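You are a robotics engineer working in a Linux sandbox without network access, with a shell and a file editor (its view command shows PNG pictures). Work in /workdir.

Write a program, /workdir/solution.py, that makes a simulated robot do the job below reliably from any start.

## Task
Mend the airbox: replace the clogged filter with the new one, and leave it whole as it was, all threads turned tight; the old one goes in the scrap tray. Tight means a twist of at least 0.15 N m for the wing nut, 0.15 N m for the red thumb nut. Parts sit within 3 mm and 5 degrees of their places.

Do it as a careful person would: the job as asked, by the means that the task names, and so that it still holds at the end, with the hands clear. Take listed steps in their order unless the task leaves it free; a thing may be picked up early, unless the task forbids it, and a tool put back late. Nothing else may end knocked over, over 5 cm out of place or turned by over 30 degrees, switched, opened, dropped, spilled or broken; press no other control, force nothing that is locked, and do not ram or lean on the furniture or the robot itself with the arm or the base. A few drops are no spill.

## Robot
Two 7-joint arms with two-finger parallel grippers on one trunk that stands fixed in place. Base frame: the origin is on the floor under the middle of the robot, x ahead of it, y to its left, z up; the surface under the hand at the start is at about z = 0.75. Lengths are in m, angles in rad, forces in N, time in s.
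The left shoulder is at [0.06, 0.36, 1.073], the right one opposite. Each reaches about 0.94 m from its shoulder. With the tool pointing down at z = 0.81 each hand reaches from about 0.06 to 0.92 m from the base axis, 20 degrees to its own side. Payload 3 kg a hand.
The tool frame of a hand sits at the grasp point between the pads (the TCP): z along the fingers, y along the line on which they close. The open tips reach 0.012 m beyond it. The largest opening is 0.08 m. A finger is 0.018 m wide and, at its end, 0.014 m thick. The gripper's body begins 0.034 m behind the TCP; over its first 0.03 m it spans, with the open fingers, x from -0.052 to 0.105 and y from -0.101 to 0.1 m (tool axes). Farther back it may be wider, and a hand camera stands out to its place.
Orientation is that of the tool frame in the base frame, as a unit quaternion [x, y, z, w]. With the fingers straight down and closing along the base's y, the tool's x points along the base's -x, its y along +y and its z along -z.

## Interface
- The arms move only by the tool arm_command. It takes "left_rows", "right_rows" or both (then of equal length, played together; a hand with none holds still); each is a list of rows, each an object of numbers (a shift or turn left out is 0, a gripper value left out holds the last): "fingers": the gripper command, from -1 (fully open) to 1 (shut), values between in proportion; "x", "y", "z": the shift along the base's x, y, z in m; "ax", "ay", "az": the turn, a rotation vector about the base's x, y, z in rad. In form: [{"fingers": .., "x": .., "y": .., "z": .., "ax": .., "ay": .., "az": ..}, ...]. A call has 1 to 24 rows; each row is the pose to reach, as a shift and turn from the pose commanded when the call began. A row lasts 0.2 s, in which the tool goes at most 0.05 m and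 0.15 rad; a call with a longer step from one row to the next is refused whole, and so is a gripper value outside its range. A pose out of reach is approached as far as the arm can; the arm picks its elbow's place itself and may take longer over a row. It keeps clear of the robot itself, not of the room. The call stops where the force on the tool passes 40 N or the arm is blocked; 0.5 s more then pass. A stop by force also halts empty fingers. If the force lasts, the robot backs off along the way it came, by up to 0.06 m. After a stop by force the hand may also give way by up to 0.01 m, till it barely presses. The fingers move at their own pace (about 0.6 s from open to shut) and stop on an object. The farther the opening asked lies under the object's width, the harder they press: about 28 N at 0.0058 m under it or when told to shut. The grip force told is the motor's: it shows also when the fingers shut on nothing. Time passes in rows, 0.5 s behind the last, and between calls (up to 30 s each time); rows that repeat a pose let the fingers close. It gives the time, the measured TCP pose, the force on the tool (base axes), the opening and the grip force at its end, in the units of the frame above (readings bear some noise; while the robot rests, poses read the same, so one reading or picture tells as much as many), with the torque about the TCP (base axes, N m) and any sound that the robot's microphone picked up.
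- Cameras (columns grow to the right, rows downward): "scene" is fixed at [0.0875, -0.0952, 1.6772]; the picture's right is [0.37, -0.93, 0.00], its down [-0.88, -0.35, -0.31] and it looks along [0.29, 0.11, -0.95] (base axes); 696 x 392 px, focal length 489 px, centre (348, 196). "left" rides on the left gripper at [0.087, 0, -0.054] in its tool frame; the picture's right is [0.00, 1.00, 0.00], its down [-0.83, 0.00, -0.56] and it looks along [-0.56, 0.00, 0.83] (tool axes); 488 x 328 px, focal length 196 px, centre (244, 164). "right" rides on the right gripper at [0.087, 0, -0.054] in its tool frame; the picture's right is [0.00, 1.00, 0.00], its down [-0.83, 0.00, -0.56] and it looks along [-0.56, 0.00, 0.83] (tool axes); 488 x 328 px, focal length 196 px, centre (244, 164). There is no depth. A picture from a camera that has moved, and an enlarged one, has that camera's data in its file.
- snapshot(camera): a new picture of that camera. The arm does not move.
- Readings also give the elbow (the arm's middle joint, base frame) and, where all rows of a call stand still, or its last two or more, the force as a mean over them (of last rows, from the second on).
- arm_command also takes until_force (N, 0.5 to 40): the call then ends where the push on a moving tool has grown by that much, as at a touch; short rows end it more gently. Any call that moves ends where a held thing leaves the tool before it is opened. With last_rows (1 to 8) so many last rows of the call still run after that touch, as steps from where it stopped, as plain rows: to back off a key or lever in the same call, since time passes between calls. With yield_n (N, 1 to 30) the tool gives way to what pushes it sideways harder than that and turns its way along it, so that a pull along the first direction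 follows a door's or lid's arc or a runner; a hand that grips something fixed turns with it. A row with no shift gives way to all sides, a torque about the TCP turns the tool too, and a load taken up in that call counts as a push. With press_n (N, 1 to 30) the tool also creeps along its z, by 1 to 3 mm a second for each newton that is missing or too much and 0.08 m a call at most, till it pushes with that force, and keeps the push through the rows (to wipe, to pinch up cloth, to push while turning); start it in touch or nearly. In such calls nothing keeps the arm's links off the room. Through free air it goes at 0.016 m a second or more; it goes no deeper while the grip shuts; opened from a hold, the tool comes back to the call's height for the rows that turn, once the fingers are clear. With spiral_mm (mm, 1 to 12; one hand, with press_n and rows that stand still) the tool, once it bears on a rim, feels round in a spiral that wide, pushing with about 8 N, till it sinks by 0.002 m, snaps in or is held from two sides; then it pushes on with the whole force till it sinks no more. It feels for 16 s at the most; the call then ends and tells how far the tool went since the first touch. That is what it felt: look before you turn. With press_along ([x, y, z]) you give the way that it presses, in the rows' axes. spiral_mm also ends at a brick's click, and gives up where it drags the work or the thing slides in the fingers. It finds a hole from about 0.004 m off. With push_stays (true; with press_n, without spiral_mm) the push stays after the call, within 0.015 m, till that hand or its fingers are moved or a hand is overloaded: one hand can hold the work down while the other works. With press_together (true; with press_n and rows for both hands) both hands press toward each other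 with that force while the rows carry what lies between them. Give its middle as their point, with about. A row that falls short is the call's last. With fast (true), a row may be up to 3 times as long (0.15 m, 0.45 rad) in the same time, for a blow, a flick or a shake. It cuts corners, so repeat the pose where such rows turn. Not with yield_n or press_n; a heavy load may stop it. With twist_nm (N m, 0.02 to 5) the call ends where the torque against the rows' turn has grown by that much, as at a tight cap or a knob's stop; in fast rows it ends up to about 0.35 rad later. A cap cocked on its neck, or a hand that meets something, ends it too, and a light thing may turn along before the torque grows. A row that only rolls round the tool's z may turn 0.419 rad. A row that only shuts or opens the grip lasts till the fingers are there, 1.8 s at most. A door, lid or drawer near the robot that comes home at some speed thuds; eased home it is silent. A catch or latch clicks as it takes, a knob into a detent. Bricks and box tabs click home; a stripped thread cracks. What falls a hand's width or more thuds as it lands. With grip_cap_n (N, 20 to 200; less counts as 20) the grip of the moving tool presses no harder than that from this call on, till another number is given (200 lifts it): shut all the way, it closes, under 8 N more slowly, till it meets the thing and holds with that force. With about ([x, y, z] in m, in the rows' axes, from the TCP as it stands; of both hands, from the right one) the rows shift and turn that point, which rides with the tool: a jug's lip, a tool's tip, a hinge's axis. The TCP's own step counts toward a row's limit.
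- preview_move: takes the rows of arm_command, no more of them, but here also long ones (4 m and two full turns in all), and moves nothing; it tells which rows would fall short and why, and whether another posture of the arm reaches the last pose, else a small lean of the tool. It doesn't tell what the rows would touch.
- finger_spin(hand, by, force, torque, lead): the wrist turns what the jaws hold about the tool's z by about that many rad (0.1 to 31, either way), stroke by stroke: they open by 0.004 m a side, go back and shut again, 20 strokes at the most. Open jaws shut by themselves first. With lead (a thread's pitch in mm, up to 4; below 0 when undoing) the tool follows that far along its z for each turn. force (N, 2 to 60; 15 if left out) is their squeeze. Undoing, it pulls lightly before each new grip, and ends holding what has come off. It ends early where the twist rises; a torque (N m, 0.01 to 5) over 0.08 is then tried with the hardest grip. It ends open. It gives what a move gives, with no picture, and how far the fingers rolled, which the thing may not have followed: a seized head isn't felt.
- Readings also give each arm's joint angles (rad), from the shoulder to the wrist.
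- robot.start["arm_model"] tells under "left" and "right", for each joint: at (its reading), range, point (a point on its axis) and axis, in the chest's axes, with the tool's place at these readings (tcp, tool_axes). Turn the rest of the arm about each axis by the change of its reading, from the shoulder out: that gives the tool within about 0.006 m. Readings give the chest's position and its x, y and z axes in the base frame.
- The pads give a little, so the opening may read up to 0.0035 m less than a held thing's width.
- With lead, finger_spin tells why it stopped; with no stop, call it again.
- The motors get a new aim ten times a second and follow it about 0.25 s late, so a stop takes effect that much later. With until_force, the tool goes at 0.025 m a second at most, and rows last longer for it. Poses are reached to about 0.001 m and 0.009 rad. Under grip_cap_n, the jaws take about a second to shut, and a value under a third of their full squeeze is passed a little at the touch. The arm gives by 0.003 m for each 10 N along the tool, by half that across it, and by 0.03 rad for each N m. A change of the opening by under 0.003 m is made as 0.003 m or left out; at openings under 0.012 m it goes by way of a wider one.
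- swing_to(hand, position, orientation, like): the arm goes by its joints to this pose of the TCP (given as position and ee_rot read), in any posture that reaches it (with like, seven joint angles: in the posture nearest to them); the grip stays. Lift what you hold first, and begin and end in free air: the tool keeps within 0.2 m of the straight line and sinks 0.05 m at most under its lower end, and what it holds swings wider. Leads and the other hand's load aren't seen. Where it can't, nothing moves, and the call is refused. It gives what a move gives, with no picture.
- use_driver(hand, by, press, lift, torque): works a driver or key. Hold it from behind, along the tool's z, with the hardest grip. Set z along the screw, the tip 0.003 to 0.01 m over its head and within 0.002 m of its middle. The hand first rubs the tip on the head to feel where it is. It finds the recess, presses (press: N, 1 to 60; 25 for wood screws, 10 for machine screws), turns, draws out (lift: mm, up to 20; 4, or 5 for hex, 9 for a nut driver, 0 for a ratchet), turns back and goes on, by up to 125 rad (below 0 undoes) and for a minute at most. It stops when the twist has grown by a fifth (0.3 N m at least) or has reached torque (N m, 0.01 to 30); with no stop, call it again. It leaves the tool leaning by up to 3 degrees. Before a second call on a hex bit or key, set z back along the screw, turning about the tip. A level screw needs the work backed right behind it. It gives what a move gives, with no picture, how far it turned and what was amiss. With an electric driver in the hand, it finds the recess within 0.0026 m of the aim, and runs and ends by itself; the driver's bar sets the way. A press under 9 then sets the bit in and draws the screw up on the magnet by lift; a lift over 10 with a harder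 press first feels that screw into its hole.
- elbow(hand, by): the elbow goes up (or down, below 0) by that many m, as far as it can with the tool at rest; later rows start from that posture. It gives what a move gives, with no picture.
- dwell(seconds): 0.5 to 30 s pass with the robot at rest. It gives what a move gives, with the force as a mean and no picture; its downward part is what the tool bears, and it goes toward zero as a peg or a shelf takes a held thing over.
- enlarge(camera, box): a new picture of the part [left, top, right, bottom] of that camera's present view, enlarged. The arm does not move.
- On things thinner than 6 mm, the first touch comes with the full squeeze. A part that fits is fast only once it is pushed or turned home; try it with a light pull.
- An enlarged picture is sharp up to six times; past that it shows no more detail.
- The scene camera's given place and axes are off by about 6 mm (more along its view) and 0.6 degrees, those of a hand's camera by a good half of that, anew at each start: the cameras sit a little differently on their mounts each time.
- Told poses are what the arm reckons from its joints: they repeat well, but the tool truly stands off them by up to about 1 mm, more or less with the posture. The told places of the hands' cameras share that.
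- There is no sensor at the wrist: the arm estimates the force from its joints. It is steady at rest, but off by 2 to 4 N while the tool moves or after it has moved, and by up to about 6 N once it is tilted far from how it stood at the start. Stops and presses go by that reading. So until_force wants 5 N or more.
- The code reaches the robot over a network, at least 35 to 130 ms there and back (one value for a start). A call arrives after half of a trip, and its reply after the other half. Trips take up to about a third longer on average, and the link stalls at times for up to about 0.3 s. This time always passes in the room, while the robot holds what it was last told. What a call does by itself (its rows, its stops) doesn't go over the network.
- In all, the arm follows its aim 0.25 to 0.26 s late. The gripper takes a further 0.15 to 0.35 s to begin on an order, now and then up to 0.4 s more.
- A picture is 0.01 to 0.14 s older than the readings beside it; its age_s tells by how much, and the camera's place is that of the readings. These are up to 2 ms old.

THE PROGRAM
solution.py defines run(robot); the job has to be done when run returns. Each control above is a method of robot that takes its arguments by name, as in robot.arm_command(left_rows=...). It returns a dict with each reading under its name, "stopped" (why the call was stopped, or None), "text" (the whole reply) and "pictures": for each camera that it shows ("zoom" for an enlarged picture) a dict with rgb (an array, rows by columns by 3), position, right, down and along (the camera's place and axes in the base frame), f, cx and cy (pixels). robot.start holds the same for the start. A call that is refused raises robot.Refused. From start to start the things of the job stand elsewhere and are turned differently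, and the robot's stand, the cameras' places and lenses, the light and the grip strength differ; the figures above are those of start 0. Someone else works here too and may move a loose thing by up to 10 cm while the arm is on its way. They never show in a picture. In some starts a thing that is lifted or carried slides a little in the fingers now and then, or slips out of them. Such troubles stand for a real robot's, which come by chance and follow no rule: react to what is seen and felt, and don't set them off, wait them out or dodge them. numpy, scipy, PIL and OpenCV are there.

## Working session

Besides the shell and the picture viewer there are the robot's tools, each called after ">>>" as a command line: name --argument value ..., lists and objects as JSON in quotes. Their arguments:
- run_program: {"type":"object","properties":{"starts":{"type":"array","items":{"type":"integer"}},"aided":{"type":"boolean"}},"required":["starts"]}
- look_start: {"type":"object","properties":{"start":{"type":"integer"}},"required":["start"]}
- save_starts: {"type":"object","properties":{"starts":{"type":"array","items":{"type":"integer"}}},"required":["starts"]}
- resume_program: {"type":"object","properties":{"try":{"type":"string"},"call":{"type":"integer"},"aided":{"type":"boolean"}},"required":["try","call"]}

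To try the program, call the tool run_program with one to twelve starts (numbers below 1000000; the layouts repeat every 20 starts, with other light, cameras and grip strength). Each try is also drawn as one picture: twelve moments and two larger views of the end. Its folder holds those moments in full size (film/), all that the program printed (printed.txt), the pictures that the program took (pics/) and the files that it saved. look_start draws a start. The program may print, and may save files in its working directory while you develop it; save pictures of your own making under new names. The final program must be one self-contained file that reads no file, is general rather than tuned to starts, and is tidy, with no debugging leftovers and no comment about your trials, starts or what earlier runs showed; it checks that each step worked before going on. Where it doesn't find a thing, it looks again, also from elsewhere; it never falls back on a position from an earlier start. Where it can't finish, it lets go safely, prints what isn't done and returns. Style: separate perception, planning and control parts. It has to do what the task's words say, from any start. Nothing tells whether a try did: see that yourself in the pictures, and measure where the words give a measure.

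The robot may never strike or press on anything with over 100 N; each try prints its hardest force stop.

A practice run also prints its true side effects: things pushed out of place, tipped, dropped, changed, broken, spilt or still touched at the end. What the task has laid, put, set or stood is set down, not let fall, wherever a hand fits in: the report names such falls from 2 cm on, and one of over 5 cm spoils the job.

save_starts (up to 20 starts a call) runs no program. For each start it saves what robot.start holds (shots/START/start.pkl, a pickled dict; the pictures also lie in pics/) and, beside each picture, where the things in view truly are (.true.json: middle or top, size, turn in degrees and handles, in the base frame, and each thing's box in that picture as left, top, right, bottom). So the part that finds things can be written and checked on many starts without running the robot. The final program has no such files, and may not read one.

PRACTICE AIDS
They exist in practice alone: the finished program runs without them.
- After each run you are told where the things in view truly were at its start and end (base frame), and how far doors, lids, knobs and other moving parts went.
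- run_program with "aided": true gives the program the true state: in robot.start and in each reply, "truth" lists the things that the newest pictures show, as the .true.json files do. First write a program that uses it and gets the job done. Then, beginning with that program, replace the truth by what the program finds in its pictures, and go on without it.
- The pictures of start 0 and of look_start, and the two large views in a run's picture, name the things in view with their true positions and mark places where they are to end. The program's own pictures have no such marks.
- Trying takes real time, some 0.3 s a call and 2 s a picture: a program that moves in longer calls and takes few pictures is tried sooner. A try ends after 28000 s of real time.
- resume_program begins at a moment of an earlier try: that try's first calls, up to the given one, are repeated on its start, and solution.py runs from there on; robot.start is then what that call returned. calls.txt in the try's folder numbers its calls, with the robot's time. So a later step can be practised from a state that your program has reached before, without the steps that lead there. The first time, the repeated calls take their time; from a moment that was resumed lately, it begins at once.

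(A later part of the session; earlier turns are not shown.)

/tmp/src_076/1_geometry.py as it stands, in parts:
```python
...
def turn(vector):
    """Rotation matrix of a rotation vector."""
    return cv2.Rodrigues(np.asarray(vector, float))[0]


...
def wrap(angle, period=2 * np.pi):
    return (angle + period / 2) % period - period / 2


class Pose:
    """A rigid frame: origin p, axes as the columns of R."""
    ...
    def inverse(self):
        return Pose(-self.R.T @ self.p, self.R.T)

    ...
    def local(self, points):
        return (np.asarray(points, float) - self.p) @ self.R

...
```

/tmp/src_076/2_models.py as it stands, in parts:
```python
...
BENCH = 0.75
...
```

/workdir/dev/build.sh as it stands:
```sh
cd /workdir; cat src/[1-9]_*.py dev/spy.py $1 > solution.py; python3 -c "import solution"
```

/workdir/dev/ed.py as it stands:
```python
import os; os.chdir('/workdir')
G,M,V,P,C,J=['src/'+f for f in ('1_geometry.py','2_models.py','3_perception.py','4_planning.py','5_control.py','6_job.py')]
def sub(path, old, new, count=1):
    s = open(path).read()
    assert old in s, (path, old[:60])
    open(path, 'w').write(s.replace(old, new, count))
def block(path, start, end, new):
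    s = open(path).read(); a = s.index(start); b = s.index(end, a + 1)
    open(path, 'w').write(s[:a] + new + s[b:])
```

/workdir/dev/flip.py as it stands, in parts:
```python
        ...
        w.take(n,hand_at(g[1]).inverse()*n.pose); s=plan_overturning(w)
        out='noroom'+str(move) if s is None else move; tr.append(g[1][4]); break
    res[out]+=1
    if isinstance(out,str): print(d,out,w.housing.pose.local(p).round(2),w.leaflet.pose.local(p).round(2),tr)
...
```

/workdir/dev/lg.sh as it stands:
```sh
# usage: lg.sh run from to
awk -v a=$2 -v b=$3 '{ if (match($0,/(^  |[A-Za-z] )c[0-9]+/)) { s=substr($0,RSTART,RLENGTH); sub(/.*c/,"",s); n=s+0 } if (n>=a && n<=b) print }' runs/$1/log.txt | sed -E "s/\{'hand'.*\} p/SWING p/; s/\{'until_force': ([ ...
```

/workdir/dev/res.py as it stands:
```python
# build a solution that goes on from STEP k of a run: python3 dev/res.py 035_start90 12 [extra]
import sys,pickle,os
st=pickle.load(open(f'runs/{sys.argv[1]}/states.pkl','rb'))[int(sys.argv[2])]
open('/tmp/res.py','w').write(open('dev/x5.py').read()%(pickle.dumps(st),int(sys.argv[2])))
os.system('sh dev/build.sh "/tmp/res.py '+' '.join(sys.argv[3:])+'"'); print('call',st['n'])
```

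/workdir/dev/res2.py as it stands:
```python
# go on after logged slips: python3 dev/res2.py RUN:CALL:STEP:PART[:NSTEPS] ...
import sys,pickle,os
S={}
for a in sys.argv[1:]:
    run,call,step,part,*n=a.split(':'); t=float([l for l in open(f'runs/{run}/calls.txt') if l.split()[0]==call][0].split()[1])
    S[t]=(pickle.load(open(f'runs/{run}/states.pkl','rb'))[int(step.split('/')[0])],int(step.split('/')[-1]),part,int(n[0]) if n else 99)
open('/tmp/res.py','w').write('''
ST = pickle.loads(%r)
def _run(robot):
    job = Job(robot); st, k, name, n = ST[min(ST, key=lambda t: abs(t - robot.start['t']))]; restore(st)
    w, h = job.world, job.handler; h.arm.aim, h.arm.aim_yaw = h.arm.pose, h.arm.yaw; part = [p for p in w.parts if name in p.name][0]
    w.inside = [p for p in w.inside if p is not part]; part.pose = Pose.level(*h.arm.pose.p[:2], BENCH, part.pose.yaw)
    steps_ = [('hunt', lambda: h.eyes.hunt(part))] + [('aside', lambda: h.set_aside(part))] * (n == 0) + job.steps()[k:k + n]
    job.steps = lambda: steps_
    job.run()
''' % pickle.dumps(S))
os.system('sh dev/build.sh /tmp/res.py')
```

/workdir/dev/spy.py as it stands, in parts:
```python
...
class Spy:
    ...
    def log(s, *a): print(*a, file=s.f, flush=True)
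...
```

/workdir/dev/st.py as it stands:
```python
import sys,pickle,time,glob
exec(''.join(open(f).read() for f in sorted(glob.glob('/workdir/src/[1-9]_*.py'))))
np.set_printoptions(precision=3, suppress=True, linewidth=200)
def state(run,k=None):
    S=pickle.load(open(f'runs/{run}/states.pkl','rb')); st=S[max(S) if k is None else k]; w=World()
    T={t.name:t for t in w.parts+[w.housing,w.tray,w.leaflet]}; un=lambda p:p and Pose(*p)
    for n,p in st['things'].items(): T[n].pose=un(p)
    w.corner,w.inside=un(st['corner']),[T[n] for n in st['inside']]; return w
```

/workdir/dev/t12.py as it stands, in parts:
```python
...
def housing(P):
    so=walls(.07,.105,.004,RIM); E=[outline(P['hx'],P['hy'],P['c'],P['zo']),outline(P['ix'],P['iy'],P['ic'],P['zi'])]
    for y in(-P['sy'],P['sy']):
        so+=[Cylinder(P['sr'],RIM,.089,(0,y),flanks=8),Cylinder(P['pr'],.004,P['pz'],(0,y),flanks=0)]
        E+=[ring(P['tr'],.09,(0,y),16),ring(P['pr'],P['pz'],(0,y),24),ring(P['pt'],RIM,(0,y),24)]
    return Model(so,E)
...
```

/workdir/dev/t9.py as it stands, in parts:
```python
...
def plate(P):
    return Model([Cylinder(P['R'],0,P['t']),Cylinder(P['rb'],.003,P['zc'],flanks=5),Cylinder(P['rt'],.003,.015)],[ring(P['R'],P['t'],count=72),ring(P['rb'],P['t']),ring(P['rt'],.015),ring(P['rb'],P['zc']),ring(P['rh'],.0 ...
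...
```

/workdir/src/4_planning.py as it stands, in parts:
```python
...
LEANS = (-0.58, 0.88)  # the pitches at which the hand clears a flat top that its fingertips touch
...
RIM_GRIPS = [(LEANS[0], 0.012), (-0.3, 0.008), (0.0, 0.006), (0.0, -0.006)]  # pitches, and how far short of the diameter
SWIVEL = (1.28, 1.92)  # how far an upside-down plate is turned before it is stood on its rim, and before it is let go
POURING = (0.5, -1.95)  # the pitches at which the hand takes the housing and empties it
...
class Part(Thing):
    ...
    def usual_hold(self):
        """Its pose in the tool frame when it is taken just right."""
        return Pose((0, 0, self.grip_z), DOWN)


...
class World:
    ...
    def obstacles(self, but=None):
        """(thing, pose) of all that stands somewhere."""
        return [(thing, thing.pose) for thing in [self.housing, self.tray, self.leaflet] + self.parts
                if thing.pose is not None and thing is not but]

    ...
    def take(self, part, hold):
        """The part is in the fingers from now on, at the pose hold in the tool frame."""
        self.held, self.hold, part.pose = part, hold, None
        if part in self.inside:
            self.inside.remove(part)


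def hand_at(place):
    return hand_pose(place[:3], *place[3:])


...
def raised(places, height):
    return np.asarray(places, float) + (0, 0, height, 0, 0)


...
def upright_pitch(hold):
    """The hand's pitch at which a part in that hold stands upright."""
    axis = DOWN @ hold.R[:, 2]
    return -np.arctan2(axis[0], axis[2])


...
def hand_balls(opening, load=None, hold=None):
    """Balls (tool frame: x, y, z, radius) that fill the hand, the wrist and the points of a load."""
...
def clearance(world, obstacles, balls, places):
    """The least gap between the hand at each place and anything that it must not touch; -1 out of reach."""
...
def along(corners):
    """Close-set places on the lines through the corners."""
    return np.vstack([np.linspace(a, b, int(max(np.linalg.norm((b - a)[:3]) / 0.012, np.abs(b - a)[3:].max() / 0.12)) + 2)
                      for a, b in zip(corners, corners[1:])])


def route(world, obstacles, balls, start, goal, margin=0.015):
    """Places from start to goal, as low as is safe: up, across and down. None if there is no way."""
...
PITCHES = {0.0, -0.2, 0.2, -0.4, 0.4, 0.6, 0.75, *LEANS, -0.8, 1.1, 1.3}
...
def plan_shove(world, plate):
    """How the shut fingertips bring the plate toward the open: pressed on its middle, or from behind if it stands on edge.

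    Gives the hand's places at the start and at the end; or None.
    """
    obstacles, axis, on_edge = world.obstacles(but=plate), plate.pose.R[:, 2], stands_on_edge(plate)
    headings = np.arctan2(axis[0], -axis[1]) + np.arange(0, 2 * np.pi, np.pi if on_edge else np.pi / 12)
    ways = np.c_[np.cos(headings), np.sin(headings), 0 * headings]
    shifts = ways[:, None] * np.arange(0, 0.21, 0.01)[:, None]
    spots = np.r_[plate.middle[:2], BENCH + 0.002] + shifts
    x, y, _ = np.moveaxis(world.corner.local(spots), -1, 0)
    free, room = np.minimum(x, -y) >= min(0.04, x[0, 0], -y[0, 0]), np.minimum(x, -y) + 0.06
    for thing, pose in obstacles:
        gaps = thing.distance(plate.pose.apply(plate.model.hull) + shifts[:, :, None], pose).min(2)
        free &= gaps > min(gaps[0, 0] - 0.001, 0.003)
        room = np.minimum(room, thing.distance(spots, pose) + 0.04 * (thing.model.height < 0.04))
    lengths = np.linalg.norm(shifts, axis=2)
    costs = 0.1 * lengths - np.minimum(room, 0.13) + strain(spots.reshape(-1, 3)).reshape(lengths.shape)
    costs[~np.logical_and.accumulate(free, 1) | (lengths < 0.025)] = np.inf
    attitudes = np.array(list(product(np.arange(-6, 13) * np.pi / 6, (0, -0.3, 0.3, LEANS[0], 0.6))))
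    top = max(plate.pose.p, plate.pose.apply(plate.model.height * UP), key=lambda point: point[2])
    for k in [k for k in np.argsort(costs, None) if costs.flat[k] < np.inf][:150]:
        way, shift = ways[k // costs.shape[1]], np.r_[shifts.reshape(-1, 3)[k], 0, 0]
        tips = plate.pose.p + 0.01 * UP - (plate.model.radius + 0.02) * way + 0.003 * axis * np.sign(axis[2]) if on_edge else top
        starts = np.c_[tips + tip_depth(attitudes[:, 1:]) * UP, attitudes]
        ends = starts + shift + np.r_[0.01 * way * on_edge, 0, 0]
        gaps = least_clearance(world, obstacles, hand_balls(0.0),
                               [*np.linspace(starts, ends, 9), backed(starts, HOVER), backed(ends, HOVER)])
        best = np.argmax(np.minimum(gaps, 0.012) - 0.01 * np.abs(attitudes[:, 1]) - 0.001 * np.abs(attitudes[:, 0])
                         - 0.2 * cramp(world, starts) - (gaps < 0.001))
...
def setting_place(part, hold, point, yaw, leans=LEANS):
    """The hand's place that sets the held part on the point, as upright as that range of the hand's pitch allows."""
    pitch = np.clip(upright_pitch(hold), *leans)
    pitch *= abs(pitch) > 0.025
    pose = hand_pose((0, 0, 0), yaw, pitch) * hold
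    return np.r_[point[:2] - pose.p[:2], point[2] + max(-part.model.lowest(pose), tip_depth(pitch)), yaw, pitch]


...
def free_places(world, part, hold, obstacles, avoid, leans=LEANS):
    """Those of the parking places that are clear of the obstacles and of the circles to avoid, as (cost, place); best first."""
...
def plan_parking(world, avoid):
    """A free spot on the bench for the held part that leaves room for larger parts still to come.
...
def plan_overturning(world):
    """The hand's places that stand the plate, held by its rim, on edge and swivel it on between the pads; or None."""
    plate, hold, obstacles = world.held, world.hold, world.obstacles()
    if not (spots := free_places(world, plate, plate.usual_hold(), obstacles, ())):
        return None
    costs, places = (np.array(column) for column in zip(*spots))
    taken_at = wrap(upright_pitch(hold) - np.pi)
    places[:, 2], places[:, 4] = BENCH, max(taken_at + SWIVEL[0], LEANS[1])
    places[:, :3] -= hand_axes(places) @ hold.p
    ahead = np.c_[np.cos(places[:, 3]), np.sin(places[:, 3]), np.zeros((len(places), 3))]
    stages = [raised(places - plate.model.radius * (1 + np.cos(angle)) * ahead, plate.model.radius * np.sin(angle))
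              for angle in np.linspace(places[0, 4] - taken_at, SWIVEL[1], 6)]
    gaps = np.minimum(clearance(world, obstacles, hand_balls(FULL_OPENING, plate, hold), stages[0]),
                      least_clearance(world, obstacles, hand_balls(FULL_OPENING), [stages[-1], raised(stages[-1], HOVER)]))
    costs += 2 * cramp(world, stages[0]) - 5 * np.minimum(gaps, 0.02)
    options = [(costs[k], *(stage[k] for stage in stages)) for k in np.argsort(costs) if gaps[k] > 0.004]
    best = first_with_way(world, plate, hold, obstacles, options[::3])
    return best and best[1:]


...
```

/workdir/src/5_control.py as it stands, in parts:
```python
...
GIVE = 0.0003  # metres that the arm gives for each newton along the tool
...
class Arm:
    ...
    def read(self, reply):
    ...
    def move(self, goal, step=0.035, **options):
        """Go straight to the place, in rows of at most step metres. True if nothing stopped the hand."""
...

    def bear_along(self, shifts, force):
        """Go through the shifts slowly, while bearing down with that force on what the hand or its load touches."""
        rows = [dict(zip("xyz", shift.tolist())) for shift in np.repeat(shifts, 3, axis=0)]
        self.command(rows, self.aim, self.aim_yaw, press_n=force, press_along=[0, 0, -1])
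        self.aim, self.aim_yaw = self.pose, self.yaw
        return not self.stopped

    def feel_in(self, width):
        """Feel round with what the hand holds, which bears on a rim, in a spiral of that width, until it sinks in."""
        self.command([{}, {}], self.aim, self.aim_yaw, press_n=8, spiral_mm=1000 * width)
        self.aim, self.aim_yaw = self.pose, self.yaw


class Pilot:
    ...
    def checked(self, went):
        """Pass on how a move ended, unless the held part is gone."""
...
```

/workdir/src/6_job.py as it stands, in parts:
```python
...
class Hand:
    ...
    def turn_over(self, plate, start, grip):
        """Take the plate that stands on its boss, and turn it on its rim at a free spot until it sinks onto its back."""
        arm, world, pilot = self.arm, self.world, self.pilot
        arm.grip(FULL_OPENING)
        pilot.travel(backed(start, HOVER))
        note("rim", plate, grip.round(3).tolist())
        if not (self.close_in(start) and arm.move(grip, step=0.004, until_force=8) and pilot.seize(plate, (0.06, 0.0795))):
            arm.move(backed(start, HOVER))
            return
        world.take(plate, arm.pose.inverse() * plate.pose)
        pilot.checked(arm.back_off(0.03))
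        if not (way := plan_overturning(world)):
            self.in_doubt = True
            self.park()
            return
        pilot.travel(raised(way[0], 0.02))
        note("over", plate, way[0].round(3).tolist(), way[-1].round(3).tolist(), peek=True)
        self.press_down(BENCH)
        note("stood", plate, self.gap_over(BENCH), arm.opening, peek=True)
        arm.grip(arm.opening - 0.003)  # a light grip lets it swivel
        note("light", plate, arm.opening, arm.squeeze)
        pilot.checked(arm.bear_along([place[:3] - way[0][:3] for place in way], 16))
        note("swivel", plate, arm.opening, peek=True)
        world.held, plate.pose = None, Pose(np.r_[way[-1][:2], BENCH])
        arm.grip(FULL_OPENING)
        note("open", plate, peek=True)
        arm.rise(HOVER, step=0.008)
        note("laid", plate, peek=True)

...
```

```bash
cd /workdir && python3 - <<'E'
import sys; sys.path.insert(0,'dev')
from ed import *
sub(P,'np.pi if on_edge else np.pi / 12)','np.pi if on_edge else np.pi / 36)')
sub(P,'if costs.flat[k] < np.inf][:150]:','if costs.flat[k] < np.inf][:400]:')
E
for s in 1 2; do (timeout 500 python3 dev/flip.py $s 40 > /tmp/flip$s.txt 2>&1 &) ; done; sleep 45;  cat /tmp/flip[12].txt | grep -v "noroom[0-9] \[" | cut -c1-200 | head -50
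cat > /tmp/t.py <<'E'
import sys; sys.path.insert(0,'/workdir/dev')
from st import *
import re
for run,k in (('075_start123',5),('075_start125',5),('075_start126',8)):
    L=[l for l in open(f'runs/{run}/log.txt')]
    print([l.strip()[:170] for l in L if l.startswith(('examined','SLIPPED','TROUBLE','MAKE'))][-3:])
E
python3 /tmp/t.py
```

```text
035_start94 stuck [0.12 0.02 0.01] [-0.14  0.01  0.01] [[0.12, 0.06], [0.12, 0.03], [0.12, 0.06], [0.12, 0.03], [0.12, 0.06]]
040_start100 stuck [0.13 0.1  0.01] [-0.14  0.07  0.01] [[0.12, 0.07], [0.12, 0.04], [0.12, 0.07], [0.12, 0.04], [0.12, 0.07]]
040_start101 stuck [0.06 0.17 0.01] [-0.18  0.05  0.01] [[0.03, 0.16], [0.05, 0.18], [0.03, 0.16], [0.05, 0.18], [0.03, 0.16]]
040_start104 noshove0 [0.16 0.29 0.01] [-0.06  0.33  0.01] []
Counter({0: 22, 'noroom0': 7, 1: 3, 'noroom1': 3, 'stuck': 3, 2: 1, 'noshove0': 1}) 31 s
035_start96 stuck [-0.1  -0.18  0.01] [-0.33 -0.19  0.01] [[-0.12, -0.15], [-0.09, -0.16], [-0.12, -0.16], [-0.12, -0.13], [-0.12, -0.16]]
035_start94 stuck [0.13 0.07 0.01] [-0.15  0.07  0.01] [[0.12, 0.04], [0.12, 0.07], [0.12, 0.04], [0.12, 0.07], [0.12, 0.04]]
040_start106 noshove0 [-0.05 -0.2   0.01] [-0.34 -0.15  0.01] []
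040_start102 noshove0 [-0.12 -0.05  0.01] [-0.4  -0.04  0.01] []
Counter({0: 25, 1: 4, 'noroom1': 4, 'noroom0': 3, 'stuck': 2, 'noshove0': 2}) 28 s
['examined c296 end plate at[0.5063, -0.0679, 0.7684] yaw0.7 err[ 0.27 -0.27  0.17] tyaw-8.0 tilt160 2.8679 [0.505, -0.0682, 0.7726] 0.8726', 'MAKE ROOM helper c296', 'TROUBLE c299 Traceback (most recent call last):']
['examined c313 end plate at[0.5665, -0.1021, 0.7862] yaw-36.3 err[-0.07 -0.2   0.26] tyaw-5.0 tilt66 1.1447 [0.5718, -0.1062, 0.7901] 0.8139', 'MAKE ROOM helper c313', 'TROUBLE c318 Traceback (most recent call last):']
['examined c428 end plate at[0.4636, 0.0861, 0.77] yaw129.8 err[ 0.12  0.56 -0.61] tyaw171.0 tilt152 2.6500 [0.4637, 0.0845, 0.774] 0.8566', 'MAKE ROOM helper c428', 'TROUBLE c432 Traceback (most recent call last):']
```

```bash
cd /workdir && python3 dev/res2.py 075_start123:277:5:plate:0 075_start125:281:5:plate:0 075_start126:408:8:plate:1
```

```text
(no output)
```

>>> resume_program --try "075_start123" --call 277 --aided true

```text
start 123: the program ran to its end; ended at 891 s after 199 calls; force stops 1, the hardest at 40 N; side effects: none; picture: runs/082_start123/film.png
truly, at the start (base frame, m): air filter housing middle [0.369, 0.045, 0.795], turned -92.0 degrees; new filter middle [0.424, -0.173, 0.779], turned 11.0 degrees; housing cover middle [0.355, 0.045, 0.836], turned -92.0 degrees; red thumb nut middle [0.358, 0.125, 0.833], turned -92.0 degrees; red thumb nut middle [0.352, -0.034, 0.833], turned -92.0 degrees; scrap tray top [0.381, 0.297, 0.754], turned -100.0 degrees; scrap tray middle [0.381, 0.297, 0.765], turned -100.0 degrees; airbox leaflet middle [0.6, 0.126, 0.883], turned -83.0 degrees
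truly, at the end (base frame, m): air filter housing middle [0.37, 0.045, 0.795], turned -89.0 degrees; new filter middle [0.424, -0.173, 0.779], turned 11.0 degrees; filter end plate middle [0.398, -0.172, 0.815], turned 180.0 degrees; housing cover middle [0.413, -0.301, 0.766], turned -33.0 degrees; wing nut middle [0.504, -0.269, 0.758], turned -50.0 degrees; red thumb nut middle [0.28, 0.308, 0.759], turned 140.0 degrees; red thumb nut middle [0.571, -0.181, 0.759], turned -111.0 degrees; clogged filter middle [0.356, 0.045, 0.783], turned -89.0 degrees; scrap tray top [0.381, 0.297, 0.754], turned -100.0 degrees
Looking for the end plate.
Looking for the end plate.
Looking for the end plate.
Stopped: no safe way for the hand.
Not done: aside.
cpu 205
```

>>> resume_program --try "075_start125" --call 281 --aided true

```text
start 125: the program ran to its end; ended at 719 s after 89 calls; force stops 0; side effects: none; picture: runs/083_start125/film.png
truly, at the start (base frame, m): air filter housing middle [0.486, -0.03, 0.795], turned -93.0 degrees; new filter middle [0.572, -0.237, 0.779], turned -133.0 degrees; housing cover middle [0.472, -0.03, 0.836], turned -93.0 degrees; red thumb nut middle [0.476, 0.05, 0.833], turned -93.0 degrees; red thumb nut middle [0.468, -0.11, 0.833], turned -93.0 degrees; scrap tray top [0.502, 0.164, 0.754], turned -84.0 degrees; scrap tray middle [0.502, 0.164, 0.765], turned -84.0 degrees; airbox leaflet middle [0.701, 0.099, 0.883], turned -93.0 degrees
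truly, at the end (base frame, m): air filter housing middle [0.482, -0.027, 0.795], turned -90.0 degrees; new filter middle [0.572, -0.237, 0.779], turned -133.0 degrees; filter end plate middle [0.743, -0.225, 0.757], turned -69.0 degrees; housing cover middle [0.533, -0.376, 0.766], turned -29.0 degrees; wing nut middle [0.427, -0.256, 0.758], turned -90.0 degrees; red thumb nut middle [0.443, -0.45, 0.759], turned -159.0 degrees; red thumb nut middle [0.458, 0.269, 0.759], turned -129.0 degrees; clogged filter middle [0.468, -0.027, 0.783], turned -90.0 degrees; scrap tray top [0.502, 0.164, 0.754], turned -84.0 degrees
Looking for the end plate.
Looking for the end plate.
The airbox is mended.
cpu 93
```

>>> resume_program --try "075_start126" --call 408 --aided true

```text
start 126: the program ran to its end; ended at 1660 s after 466 calls; force stops 1, the hardest at 40 N; side effects: none; picture: runs/084_start126/film.png
truly, at the start (base frame, m): air filter housing middle [0.358, -0.081, 0.795], turned -100.0 degrees; new filter middle [0.355, -0.277, 0.779], turned -106.0 degrees; housing cover middle [0.344, -0.079, 0.836], turned -100.0 degrees; red thumb nut middle [0.359, 0.0, 0.833], turned -100.0 degrees; red thumb nut middle [0.33, -0.157, 0.833], turned -100.0 degrees; airbox leaflet middle [0.607, -0.136, 0.883], turned -93.0 degrees; scrap tray middle [0.391, 0.166, 0.765], turned -86.0 degrees
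truly, at the end (base frame, m): air filter housing middle [0.357, -0.078, 0.795], turned -99.0 degrees; new filter middle [0.342, -0.076, 0.783], turned -44.0 degrees; filter end plate middle [0.342, -0.076, 0.819], turned -122.0 degrees; housing cover middle [0.401, -0.441, 0.766], turned -135.0 degrees; red thumb nut middle [0.506, 0.047, 0.759], turned 115.0 degrees; red thumb nut middle [0.536, 0.22, 0.759], turned -162.0 degrees; clogged filter middle [0.321, 0.128, 0.783], turned -74.0 degrees; scrap tray top [0.336, 0.145, 0.754], turned -75.0 degrees
Looking for the end plate.
Looking for the end plate.
Looking for the end plate.
Looking for the scrap tray.
Looking for the end plate.
Looking for the end plate.
Looking for the end plate.
The end plate has slipped out of the fingers.
Looking for the end plate.
The airbox is mended.
cpu 573
```

```bash
cd /workdir && for d in runs/08[2-4]_start*; do echo $d; grep -v "^  c\|^clues\|^STALE\|^HUNT\|^STEP" $d/log.txt | sed 's/ H(.*//; s/end plate //' | cut -c1-140 | head -36; done
```

```text
runs/082_start123
examined c19 at[0.5064, -0.0681, 0.7677] yaw1.5 err[ 0.68 -0.37 -0.45] tyaw-8.0 tilt160 2.8177 [0.505, -0.0679, 0.7733] 0.8960
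examined c19 at[0.5064, -0.068, 0.7677] yaw86.5 err[ 0.7  -0.35 -0.45] tyaw-8.0 tilt160 2.8201 [0.5087, -0.0674, 0.7605] 0.8956
shove c25 [0.506, -0.068, 0.78, 0.524, 0.0] [0.528, -0.267, 0.78, 0.524, 0.0] T([0.508, -0.067, 0.761], -98.0, 160)
touch c28 4.9000 T([0.505, -0.067, 0.758], -97.0, 180)
shoved c32 6.0000 T([0.527, -0.245, 0.758], -93.0, 179)
examined c54 at[0.5267, -0.2461, 0.7643] yaw-90.0 err[ 0.57 -0.   -0.18] tyaw-4.0 tilt180 3.1214 [0.5264, -0.246, 0.7695] 0.8573
examined c54 at[0.5267, -0.2461, 0.7643] yaw-180.0 err[ 0.57 -0.   -0.18] tyaw-4.0 tilt180 3.1215 [0.5266, -0.246, 0.7568] 0.8575
straightened c59 [ 0.91 -0.36  0.04  2.68  0.02  0.82  0.93]
rim c77 [0.534, -0.243, 0.767, 3.491, -0.3]
over c99 [0.374, -0.397, 0.797, 1.047, 0.992] [0.387, -0.375, 0.796, 1.047, 0.992] T([0.37, -0.404, 0.807], 143.0, 106)
stood c102 0.0038 0.0781 T([0.37, -0.404, 0.791], 143.0, 107)
light c103 0.0784 21.5000
swivel c105 0.0781 T([0.383, -0.382, 0.788], 140.0, 114)
open c107 T([0.367, -0.415, 0.758], 122.0, 180)
laid c109 T([0.367, -0.415, 0.757], 122.0, 180)
examined c138 at[0.3671, -0.4146, 0.7647] yaw179.9 err[0.1  0.48 0.23] tyaw212.0 tilt180 3.1278 [0.3667, -0.4145, 0.7699] 0.9233
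examined c138 at[0.3669, -0.4149, 0.7644] yaw0.0 err[-0.11  0.22 -0.07] tyaw212.0 tilt180 3.1299 [0.3671, -0.4145, 0.7572] 0.9334
rim c144 [0.364, -0.41, 0.767, -1.047, 0.0]
TROUBLE c151 Traceback (most recent call last):
  File "solution.py", line 2779, in run
    to_do[0][1]()
    ~~~~~~~~~~~^^
  File "solution.py", line 2897, in <lambda>
    steps_ = [('hunt', lambda: h.eyes.hunt(part))] + [('aside', lambda: h.set_aside(part))] * (n == 0) + job.steps()[k:k + n]
                                                                        ~~~~~~~~~~~^^^^^^
  File "solution.py", line 2509, in set_aside
    self.carry(part, partial(self.park, avoid), partial(lies_aside, self.world, part, avoid))
    ~~~~~~~~~~^^^^^^^^^^^^^^^^^^^^^^^^^^^^^^^^^^^^^^^^^^^^^^^^^^^^^^^^^^^^^^^^^^^^^^^^^^^^^^^
  File "solution.py", line 2497, in carry
    self.pick(part)
    ~~~~~~~~~^^^^^^
  File "solution.py", line 2352, in pick
    grip = self.reach_for(part, failed)
  File "solution.py", line 2330, in reach_for
    self.make_room(part)
    ~~~~~~~~~~~~~~^^^^^^
runs/083_start125
examined c21 at[0.5666, -0.102, 0.7863] yaw-36.1 err[ 0.03 -0.1   0.38] tyaw-5.0 tilt66 1.1500 [0.5716, -0.1063, 0.7899] 0.8263
pinch c24 [0.562, -0.098, 0.831, 0.921, 0.0]
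stood c34 0.0046 0.0022 T([0.497, -0.356, 0.794], -150.0, 90)
laid c38 T([0.486, -0.328, 0.761], -104.0, 0)
examined c57 at[0.4865, -0.3282, 0.7536] yaw-88.7 err[ 0.56 -0.2   0.12] tyaw-14.0 tilt0 0.0033 [0.4863, -0.3286, 0.762] 0.8669
sight c63 at[0.4867, -0.3275, 0.7536] yaw-88.7 err[0.73 0.51 0.12] tyaw-14.0 tilt0 0.8493
grip c64 [0.487, -0.327, 0.771, 0.808, 0.0]
hold c76 at[0.7421, -0.2256, 0.7958] yaw89.9 err[0.11 0.4  0.27] tyaw21.0 tilt0 0.6509 p[ 1.29  0.1  16.23] r[0. 0. 0.]
down c80 0.0003 [0.743, -0.224, 0.767, 1.569, 0.0] 0.0020
sight c84 at[0.7425, -0.2243, 0.75] yaw89.9 err[-0.53  0.68  0.5 ] tyaw21.0 tilt0 0.7577
runs/084_start126
examined c19 at[0.3129, -0.0766, 0.7447] yaw0.7 err[-149.94 -166.14  -11.82] tyaw171.0 tilt152 0.0740 [0.3042, -0.0687, 0.7619] 0.3238
examined c31 at[0.3415, -0.0759, 0.8127] yaw0.0 err[-121.39 -164.92   56.21] tyaw171.0 tilt152 0.0175 [0.3442, -0.0746, 0.8191] 0.4271
examined c45 at[0.3158, -0.1538, 0.7926] yaw-60.2 1.6446 [0.3021, -0.1791, 0.7852] 0.2055
examined c58 at[0.342, -0.0761, 0.8125] yaw-0.2 err[-121.   -165.04   56.04] tyaw171.0 tilt152 0.0048 [0.3443, -0.0746, 0.8191] 0.4369
examined c78 at[0.4636, 0.0862, 0.77] yaw91.2 err[ 0.14  0.69 -0.61] tyaw171.0 tilt152 2.6476 [0.464, 0.0872, 0.7689] 0.8588
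shove c86 [0.464, 0.086, 0.784, 2.094, 0.3] [0.59, 0.167, 0.784, 2.094, 0.3] T([0.463, 0.089, 0.764], 81.0, 152)
touch c89 2.7000 T([0.463, 0.087, 0.763], 81.0, 154)
shoved c92 -1.1000 T([0.494, 0.105, 0.761], 80.0, 161)
examined c125 at[0.4965, 0.1041, 0.7669] yaw93.6 err[ 0.42  0.38 -1.21] tyaw170.0 tilt161 2.8137 [0.4973, 0.1031, 0.7715] 0.9068
shove c132 [0.496, 0.104, 0.779, -1.047, 0.0] [0.596, 0.171, 0.779, -1.047, 0.0] T([0.494, 0.105, 0.761], 80.0, 161)
touch c134 4.2000 T([0.497, 0.104, 0.757], 85.0, 180)
shoved c137 3.3000 T([0.594, 0.169, 0.757], 85.0, 180)
examined c168 at[0.5943, 0.1695, 0.7642] yaw135.1 3.1255 [0.594, 0.1694, 0.7695] 0.9138
examined c168 at[0.5942, 0.1695, 0.7643] yaw135.0 3.1248 [0.5941, 0.1695, 0.7567] 0.9131
rim c174 [0.591, 0.175, 0.767, -1.047, 0.0]
   MOVED 186 scrap tray [0.39, 0.169, 0.765] -84.0 [0.335, 0.145, 0.765] -75.0
hold c187 at[0.272, 0.2095, 0.8153] yaw164.9 err[0.09 0.58 3.84] tyaw25.0 tilt178 0.8047 p[-9.2   0.37 -0.44] r[ -23.43 -177.76   -0.94]
down c192 0.0273 [0.283, 0.204, 0.792, 2.624, -0.0] 3.1317
hold c195 at[0.2748, 0.208, 0.8377] yaw165.4 err[-0.03  0.05  4.16] tyaw26.0 tilt178 0.8675 p[-9.49  0.24 -0.27] r[ -23.43 -177.76   -0.94]
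sight c199 scrap tray at[0.3792, 0.1566, 0.75] yaw18.5 err[43.18 11.59  0.  ] tyaw15.0 tilt0 0.2259
sight c201 scrap tray at[0.3356, 0.1447, 0.75] yaw15.1 err[-0.43 -0.31  0.  ] tyaw15.0 tilt0 0.6150
hold c207 at[0.4683, 0.1945, 0.8108] yaw164.5 err[ 0.43 -0.44  4.35] tyaw25.0 tilt178 0.7899 p[-8.77  0.07 -1.23] r[ -23.43 -177.76   -0.94]
down c210 0.0041 [0.475, 0.189, 0.768, 2.609, -0.0] 3.1230
examined c224 at[0.4676, 0.1942, 0.7641] yaw0.0 err[ 0.5   0.14 -0.43] tyaw25.0 tilt180 3.1225 [0.4678, 0.1938, 0.7575] 0.8402
examined c246 at[0.4676, 0.1941, 0.764] yaw90.2 err[ 0.4   0.08 -0.52] tyaw25.0 tilt180 3.1211 [0.4678, 0.1938, 0.7695] 0.8405
examined c246 at[0.4675, 0.1942, 0.7639] yaw44.9 err[ 0.38  0.2  -0.56] tyaw25.0 tilt180 3.1231 [0.4674, 0.1941, 0.7565] 0.8452
rim c257 [0.476, 0.194, 0.767, 3.142, -0.3]
over c287 [0.424, 0.16, 0.797, 0.0, 1.001] [0.449, 0.16, 0.796, 0.0, 1.001] T([0.417, 0.159, 0.806], 97.0, 106)
stood c290 0.0002 0.0781 T([0.417, 0.16, 0.787], 97.0, 106)
light c291 0.0783 22.0000
swivel c293 0.0752 T([0.441, 0.161, 0.762], 111.0, 158)
open c295 T([0.438, 0.162, 0.757], 109.0, 180)
laid c297 TNone HNone
examined c323 at[0.4386, 0.1621, 0.7638] yaw-134.9 3.1190 [0.4391, 0.1617, 0.7688] 0.8078
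examined c323 at[0.4388, 0.1618, 0.7638] yaw90.1 3.1172 [0.4385, 0.1619, 0.7563] 0.8090
rim c337 [0.451, 0.162, 0.767, 3.142, -0.58]
```

```bash
cd /workdir && sh dev/lg.sh 082_start123 144 152 150 | grep -v "^ *File\|^    \|~~"; echo; grep -n "STOP" runs/084_start126/log.txt | grep -v "force on tool changed" | cut -c1-200; sh dev/lg.sh 084_start126 174 192 130 | grep "^  c"; awk '/^rim c337/{f=1} f' runs/084_start126/log.txt | grep -v "^  c\|^clues\|^STALE\|^HUNT\|^STEP" | sed 's/ H(.*//; s/end plate //' | cut -c1-140 | head -16
```

```text
  c144 t786 n4 uf10 p[0.3514,-0.3887,0.8124] y-1.05 F[0.8,0.6,0.0] w0.0799 g0.0 q-0.0,1.1  
rim c144 end plate [0.364,-0.41,0.767,-1.047,0.0]
  c145 t790 n5 uf8 p[0.3512,-0.3897,0.789] y-1.05 F[1.4,0.5,-1.1] w0.0799 g0.0 q-0.6,1.9  
  c146 t791 n6 uf8 p[0.352,-0.3885,0.7674] y-1.05 F[1.3,0.6,-0.6] w0.0799 g0.1 q-0.6,2.1  
  c147 t793 n7 uf8 p[0.3636,-0.4101,0.7676] y-1.05 F[0.2,0.5,-0.8] w0.0799 g0.0 q-0.7,2.1  
  c148 t795 n1  p[0.3636,-0.4097,0.7668] y-1.05 F[0.5,0.9,-1.4] w0.0788 g40.7 q-0.7,2.1  
  c149 t796 n3  p[0.3637,-0.4096,0.7967] y-1.05 F[1.3,1.4,-1.4] w0.0788 g39.9 q-0.6,1.9  
  c150 t799 n3 uf15 p[0.3634,-0.4095,0.8373] y-1.05 F[1.6,1.1,-1.7] w0.0788 g39.9 q-0.6,1.6  
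  c151 t802 n3 uf15 p[0.4034,-0.4099,0.8577] y-1.05 F[1.3,0.6,-0.5] w0.0788 g40.0 q-0.6,1.5  
TROUBLE c151 Traceback (most recent call last):
<run_path>.Blocked: no safe way for the hand

  c152 t807 n3 uf15 p[0.4029,-0.4099,0.8969] y-1.05 F[1.2,0.5,-0.8] w0.0788 g40.5 q-0.7,1.3  

253:  c292 t1362 n18 {'press_n': 16, 'press_along': [0, 0, -1]} p[0.4451, 0.1626, 0.768] y0.01 F[-0.1, -0.5, 1.8] Mz0.09 w0.0752 g40.8 q1.3,-0.1 STOP row 15 : force on tool passed its limit at 40 N (r
358:  c408 t1560 n4  p[0.4655, 0.1631, 0.8624] y0.04 F[0.4, 0.1, -2.0] Mz0.06 w0.0 g31.6 q0.6,-0.2 STOP row 4 : held thing left tool; commanded pose is now measured 
  c174 t1155 n4 uf10 p[0.5793,0.1959,0.813] y-1.05 F[0.4,0.2,0.2] w0.0794 g0.0 q1.0,-0.1  
  c175 t1157 n5 uf8 p[0.5791,0.1961,0.7904] y-1.05 F[-0.6,-0.2,0.4] w0.0794 g0.1 q1.1,-0.1  
  c176 t1159 n6 uf8 p[0.5792,0.1952,0.7668] y-1.05 F[-2.0,-0.3,0.3] w0.0794 g0.1 q1.1,-0.1  
  c177 t1160 n6 uf8 p[0.5913,0.1748,0.7679] y-1.05 F[-1.6,0.0,-1.4] w0.0794 g0.1 q1.1,-0.1  
  c178 t1162 n1  p[0.5913,0.175,0.7681] y-1.05 F[-1.5,0.0,-1.1] w0.0781 g42.6 q1.1,-0.1  
  c179 t1163 n3  p[0.5912,0.1746,0.7984] y-1.05 F[-0.6,0.5,-3.0] w0.0781 g41.7 q1.0,-0.1  
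  c180 t1164 n1  p[0.5915,0.1746,0.8145] y-1.05 F[-0.1,0.5,-2.1] w0.0781 g42.7 q1.0,-0.1  
  c181 t1167 n10  p[0.4876,0.1851,0.8147] y0.17 F[-0.8,1.1,-2.4] w0.0781 g41.9 q0.8,0.1  
  c182 t1170 n10  p[0.3838,0.1954,0.8151] y1.40 F[0.7,0.6,-3.2] w0.0779 g42.1 q0.7,0.3  
  c183 t1171 n0 SWING p[0.3841,0.1955,0.8152] y1.39 F[-0.1,0.2,-1.5] w0.0779 g42.0 q0.6,0.1  
  c184 t1174 n10  p[0.2802,0.2048,0.815] y2.62 F[0.7,0.4,-2.0] w0.0779 g42.5 q0.6,0.3  
  c185 t1175 n0 SWING p[0.2801,0.2052,0.8149] y2.62 F[0.6,0.1,-2.0] w0.0779 g41.8 q0.6,0.0  
  c188 t1176 n1  p[0.2836,0.2039,0.8147] y2.62 F[0.1,0.3,-2.0] w0.0779 g42.0 q0.6,0.0  
  c189 t1177 n3 uf10 p[0.2836,0.2044,0.8006] y2.62 F[-2.3,0.0,-0.6] w0.0779 g41.6 q0.6,0.0  
  c190 t1179 n7 uf7 p[0.2832,0.2044,0.7922] y2.62 F[0.2,1.1,0.1] w0.0779 g42.2 q0.6,0.0 STOP4 touch
  c191 t1180 n1  p[0.2828,0.204,0.8019] y2.62 F[-1.1,0.1,-3.4] w0.0779 g42.0 q0.6,0.1  
  c192 t1181 n7 uf7 p[0.2826,0.2044,0.792] y2.62 F[-0.5,0.1,-0.1] w0.0779 g42.0 q0.6,0.1 STOP4 touch
rim c337 [0.451, 0.162, 0.767, 3.142, -0.58]
over c363 [0.431, 0.16, 0.802, 0.0, 0.88] [0.45, 0.16, 0.8, 0.0, 0.88] T([0.423, 0.16, 0.809], -88.0, 96)
stood c366 0.0001 0.0768 T([0.423, 0.161, 0.788], -88.0, 96)
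light c367 0.0770 21.9000
swivel c369 0.0770 T([0.443, 0.163, 0.788], -96.0, 67)
open c371 T([0.466, 0.163, 0.757], -104.0, 0)
laid c373 T([0.466, 0.163, 0.757], -104.0, 0)
examined c396 at[0.4657, 0.1632, 0.7497] yaw-177.4 err[-0.36  0.09  0.22] tyaw-14.0 tilt0 0.0138 [0.4662, 0.1626, 0.7573] 0.8508
sight c403 at[0.4655, 0.1627, 0.75] yaw2.6 err[-0.51 -0.28  0.5 ] tyaw-14.0 tilt0 0.7926
grip c403 [0.465, 0.163, 0.767, 0.046, 0.0]
SLIPPED c410 [0.47 0.16 0.86] T([0.467, 0.163, 0.757], -110.0, 0)
examined c432 at[0.4667, 0.1633, 0.7499] yaw131.6 err[-0.26  0.35  0.4 ] tyaw-20.0 tilt0 0.0023 [0.4673, 0.1632, 0.7567] 0.8433
sight c439 at[0.4672, 0.1632, 0.75] yaw-48.4 err[0.24 0.19 0.5 ] tyaw-20.0 tilt0 0.8128
grip c441 [0.467, 0.163, 0.767, -0.06, 0.0]
sight c451 housing at[0.3433, -0.0764, 0.75] yaw-9.5 err[0.13 0.3  0.  ] tyaw-9.0 tilt0 0.7434
hold c452 at[0.3458, -0.0787, 0.8613] yaw-9.8 err[ 1.85  0.28 -0.24] tyaw-32.0 tilt0 0.7478 p[-1.19  0.13 20.33] r[-0.    0.11 -0.  ]
```

```bash
cd /workdir && cat > /tmp/t.py <<'E'
import sys; sys.path.insert(0,'/workdir/dev')
from st import *
w=state('075_start126',8); print([(t.name,p.p) for t,p in w.obstacles()], [p.name for p in w.inside])
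n=w.plate; n.pose=Pose((0.5942,0.1695,0.7643),turn((0,np.pi,0))); g=np.array([0.591,0.175,0.767,-1.047,0])
w.take(n,hand_at(g).inverse()*n.pose)
b=hand_balls(0.078,n,w.hold); s=np.array([0.5915,0.1746,0.7984,-1.047,0]); e=np.array([0.2802,0.2048,0.815,2.62,0])
r=route(w,w.obstacles(),b,s,e); print(r)
print(clearance(w,w.obstacles(),b,along([raised(s,0.0166),e])))
E
python3 /tmp/t.py; sh dev/lg.sh 084_start126 78 186 130 | grep "sight\|STALE\|MOVED"
```

```text
[('housing', array([ 0.345, -0.078,  0.75 ])), ('scrap tray', array([0.392, 0.166, 0.75 ])), ('leaflet', array([ 0.607, -0.142,  0.75 ])), ('right thumb nut', array([0.536, 0.221, 0.75 ])), ('left thumb nut', array([0.49 , 0.055, 0.75 ])), ('wing nut', array([ 0.345, -0.078,  0.827])), ('cover', array([ 0.401, -0.441,  0.75 ])), ('end plate', array([ 0.345, -0.078,  0.812])), ('clogged filter', array([ 0.345, -0.078,  0.754])), ('new filter', array([ 0.354, -0.278,  0.75 ]))] ['wing nut', 'end plate', 'clogged filter']
[array([ 0.592,  0.175,  0.815, -1.047,  0.   ]), array([0.28 , 0.205, 0.815, 2.62 , 0.   ]), array([0.28 , 0.205, 0.815, 2.62 , 0.   ])]
[0.041 0.044 0.043 0.043 0.042 0.036 0.034 0.034 0.035 0.035 0.033 0.027 0.023 0.023 0.023 0.023 0.023 0.023 0.022 0.023 0.025 0.023 0.023 0.025 0.026 0.023 0.023 0.022 0.023 0.024 0.029 0.034]
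STALE c92 end plate [0.46 0.09] -> [0.494,0.105,0.761] 80.0 161
STALE c137 end plate [0.5 0.1] -> [0.594,0.169,0.757] 85.0 180
STALE c186 clogged filter [ 0.34 -0.08] -> [0.321,0.127,0.783] -74.0 0
STALE c186 scrap tray [0.39 0.17] -> [0.335,0.145,0.765] -75.0 0
   MOVED 186 scrap tray [0.39,0.169,0.765] -84.0 [0.335,0.145,0.765] -75.0
```

```bash
cd /workdir && python3 - <<'E'
import sys; sys.path.insert(0,'dev')
from ed import *
block(C,'    def bear_along(self','    def feel_in(self','')
sub(J,'''        pilot.checked(arm.bear_along([place[:3] - way[0][:3] for place in way], 16))
''','''        sink = arm.aim.p[2] - way[0][2] - 8 * GIVE
        for place in way:
            arm.move(raised(place, sink))
''')
sub(P,'SWIVEL = (1.28, 1.92)','SWIVEL = (1.46, 1.92)')
sub(P,'''    if not (spots := free_places(world, plate, plate.usual_hold(), obstacles, ())):
        return None
    costs, places = (np.array(column) for column in zip(*spots))
    taken_at = wrap(upright_pitch(hold) - np.pi)
    places[:, 2], places[:, 4] = BENCH, max(taken_at + SWIVEL[0], LEANS[1])
''','''    pitch = wrap(upright_pitch(hold) - np.pi) + SWIVEL[0]
    if pitch > max(PITCHES) or not (spots := free_places(world, plate, plate.usual_hold(), obstacles, ())):
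        return None
    costs, places = (np.array(column) for column in zip(*spots))
    places[:, 2], places[:, 4] = BENCH, pitch
''')
sub(P,'np.linspace(places[0, 4] - taken_at, SWIVEL[1], 6)','np.linspace(*SWIVEL, 6)')
s=open('dev/flip.py').read()
s=s.replace("""        out='noroom'+str(move) if s is None else move; tr.append(g[1][4]); break
""","""        tr.append(float(g[1][4]))
        if s: out=move; break
        s=plan_parking(w,())
        if s is None: out='noroom'+str(move); break
        q=hand_at(setting_place(n,w.hold,*s))*w.hold; w.held=None; n.pose=Pose(np.r_[q.p[:2],BENCH+.015],turn((0,np.pi,0))); tr.append(w.housing.pose.local(n.pose.p)[:2].round(2).tolist())
""")
open('dev/flip.py','w').write(s)
E
for s in 1 2; do (timeout 500 python3 dev/flip.py $s 40 > /tmp/flip$s.txt 2>&1 &) ; done; sleep 75;  cat /tmp/flip[12].txt | cut -c1-170 | head -50
```

```text
040_start109 stuck [ 0.1  -0.19  0.01] [-0.19 -0.21  0.01] [[0.17, -0.32], 0.0, [0.1, -0.15], [0.1, -0.18], [0.15, -0.35], 0.0, [0.1, -0.17]]
035_start94 stuck [0.12 0.02 0.01] [-0.14  0.01  0.01] [[0.12, 0.06], [0.12, 0.03], [0.12, 0.06], [0.12, 0.03], [0.12, 0.06]]
035_start98 stuck [-0.13 -0.    0.01] [-0.4  -0.03  0.01] [0.0, [0.13, 0.15], 0.0, [0.11, 0.15], 0.0, [0.11, 0.15], 0.0, [0.11, 0.15], 0.0, [0.11, 0.15]]
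040_start100 stuck [0.13 0.1  0.01] [-0.14  0.07  0.01] [[0.12, 0.07], [0.12, 0.04], [0.12, 0.07], [0.12, 0.04], [0.12, 0.07]]
040_start109 stuck [-0.09  0.15  0.01] [-0.37  0.13  0.01] [-0.3, [0.1, -0.15], [0.1, -0.18], [0.15, -0.34], 0.0, [0.1, -0.17], 0.0, [0.1, -0.15]]
040_start101 stuck [0.06 0.17 0.01] [-0.18  0.05  0.01] [[0.03, 0.16], [0.05, 0.18], [0.03, 0.16], [0.05, 0.18], [0.03, 0.16]]
040_start104 noshove0 [0.16 0.29 0.01] [-0.06  0.33  0.01] []
Counter({0: 17, 1: 13, 'stuck': 6, 2: 2, 3: 1, 'noshove0': 1}) 43 s
035_start96 stuck [-0.1  -0.18  0.01] [-0.33 -0.19  0.01] [[-0.12, -0.15], [-0.09, -0.16], [-0.12, -0.16], [-0.12, -0.13], [-0.12, -0.16]]
035_start94 stuck [0.13 0.07 0.01] [-0.15  0.07  0.01] [[0.12, 0.04], [0.12, 0.07], [0.12, 0.04], [0.12, 0.07], [0.12, 0.04]]
035_start98 stuck [0.16 0.27 0.01] [-0.12  0.27  0.01] [[0.12, 0.14], 0.0, [0.11, 0.15], 0.0, [0.11, 0.15], 0.0, [0.11, 0.15], 0.0, [0.11, 0.15]]
040_start106 noshove0 [-0.05 -0.2   0.01] [-0.34 -0.15  0.01] []
040_start103 stuck [-0.01 -0.15  0.01] [-0.28 -0.21  0.01] [[-0.05, -0.19], 0.0, [0.23, -0.23], -0.3, [0.21, -0.25], -0.3, [0.21, -0.25], -0.3, [0.21, -0.25]]
035_start97 stuck [-0.1  -0.19  0.01] [-0.34 -0.24  0.01] [[-0.09, -0.16], 0.0, [0.08, 0.24], -0.3, [0.09, 0.24], -0.3, [0.09, 0.24], -0.3, [0.09, 0.24]]
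040_start103 stuck [-0.07 -0.27  0.01] [-0.35 -0.31  0.01] [[-0.06, -0.19], 0.0, [0.21, -0.25], -0.3, [0.21, -0.25], -0.3, [0.21, -0.25], -0.3, [0.21, -0.25]]
035_start98 stuck [-0.13  0.11  0.01] [-0.41  0.08  0.01] [0.0, [0.13, 0.15], 0.0, [0.11, 0.15], 0.0, [0.11, 0.15], 0.0, [0.11, 0.15], 0.0, [0.11, 0.15]]
040_start110 stuck [-0.   -0.23  0.01] [-0.27 -0.21  0.01] [-0.3, [0.05, -0.16], -0.3, [0.05, -0.16], -0.3, [0.05, -0.16], -0.3, [0.05, -0.16], -0.3, [0.05, -0.16]]
040_start102 noshove0 [-0.12 -0.05  0.01] [-0.4  -0.04  0.01] []
Counter({0: 22, 'stuck': 8, 1: 7, 'noshove0': 2, 2: 1}) 40 s
```

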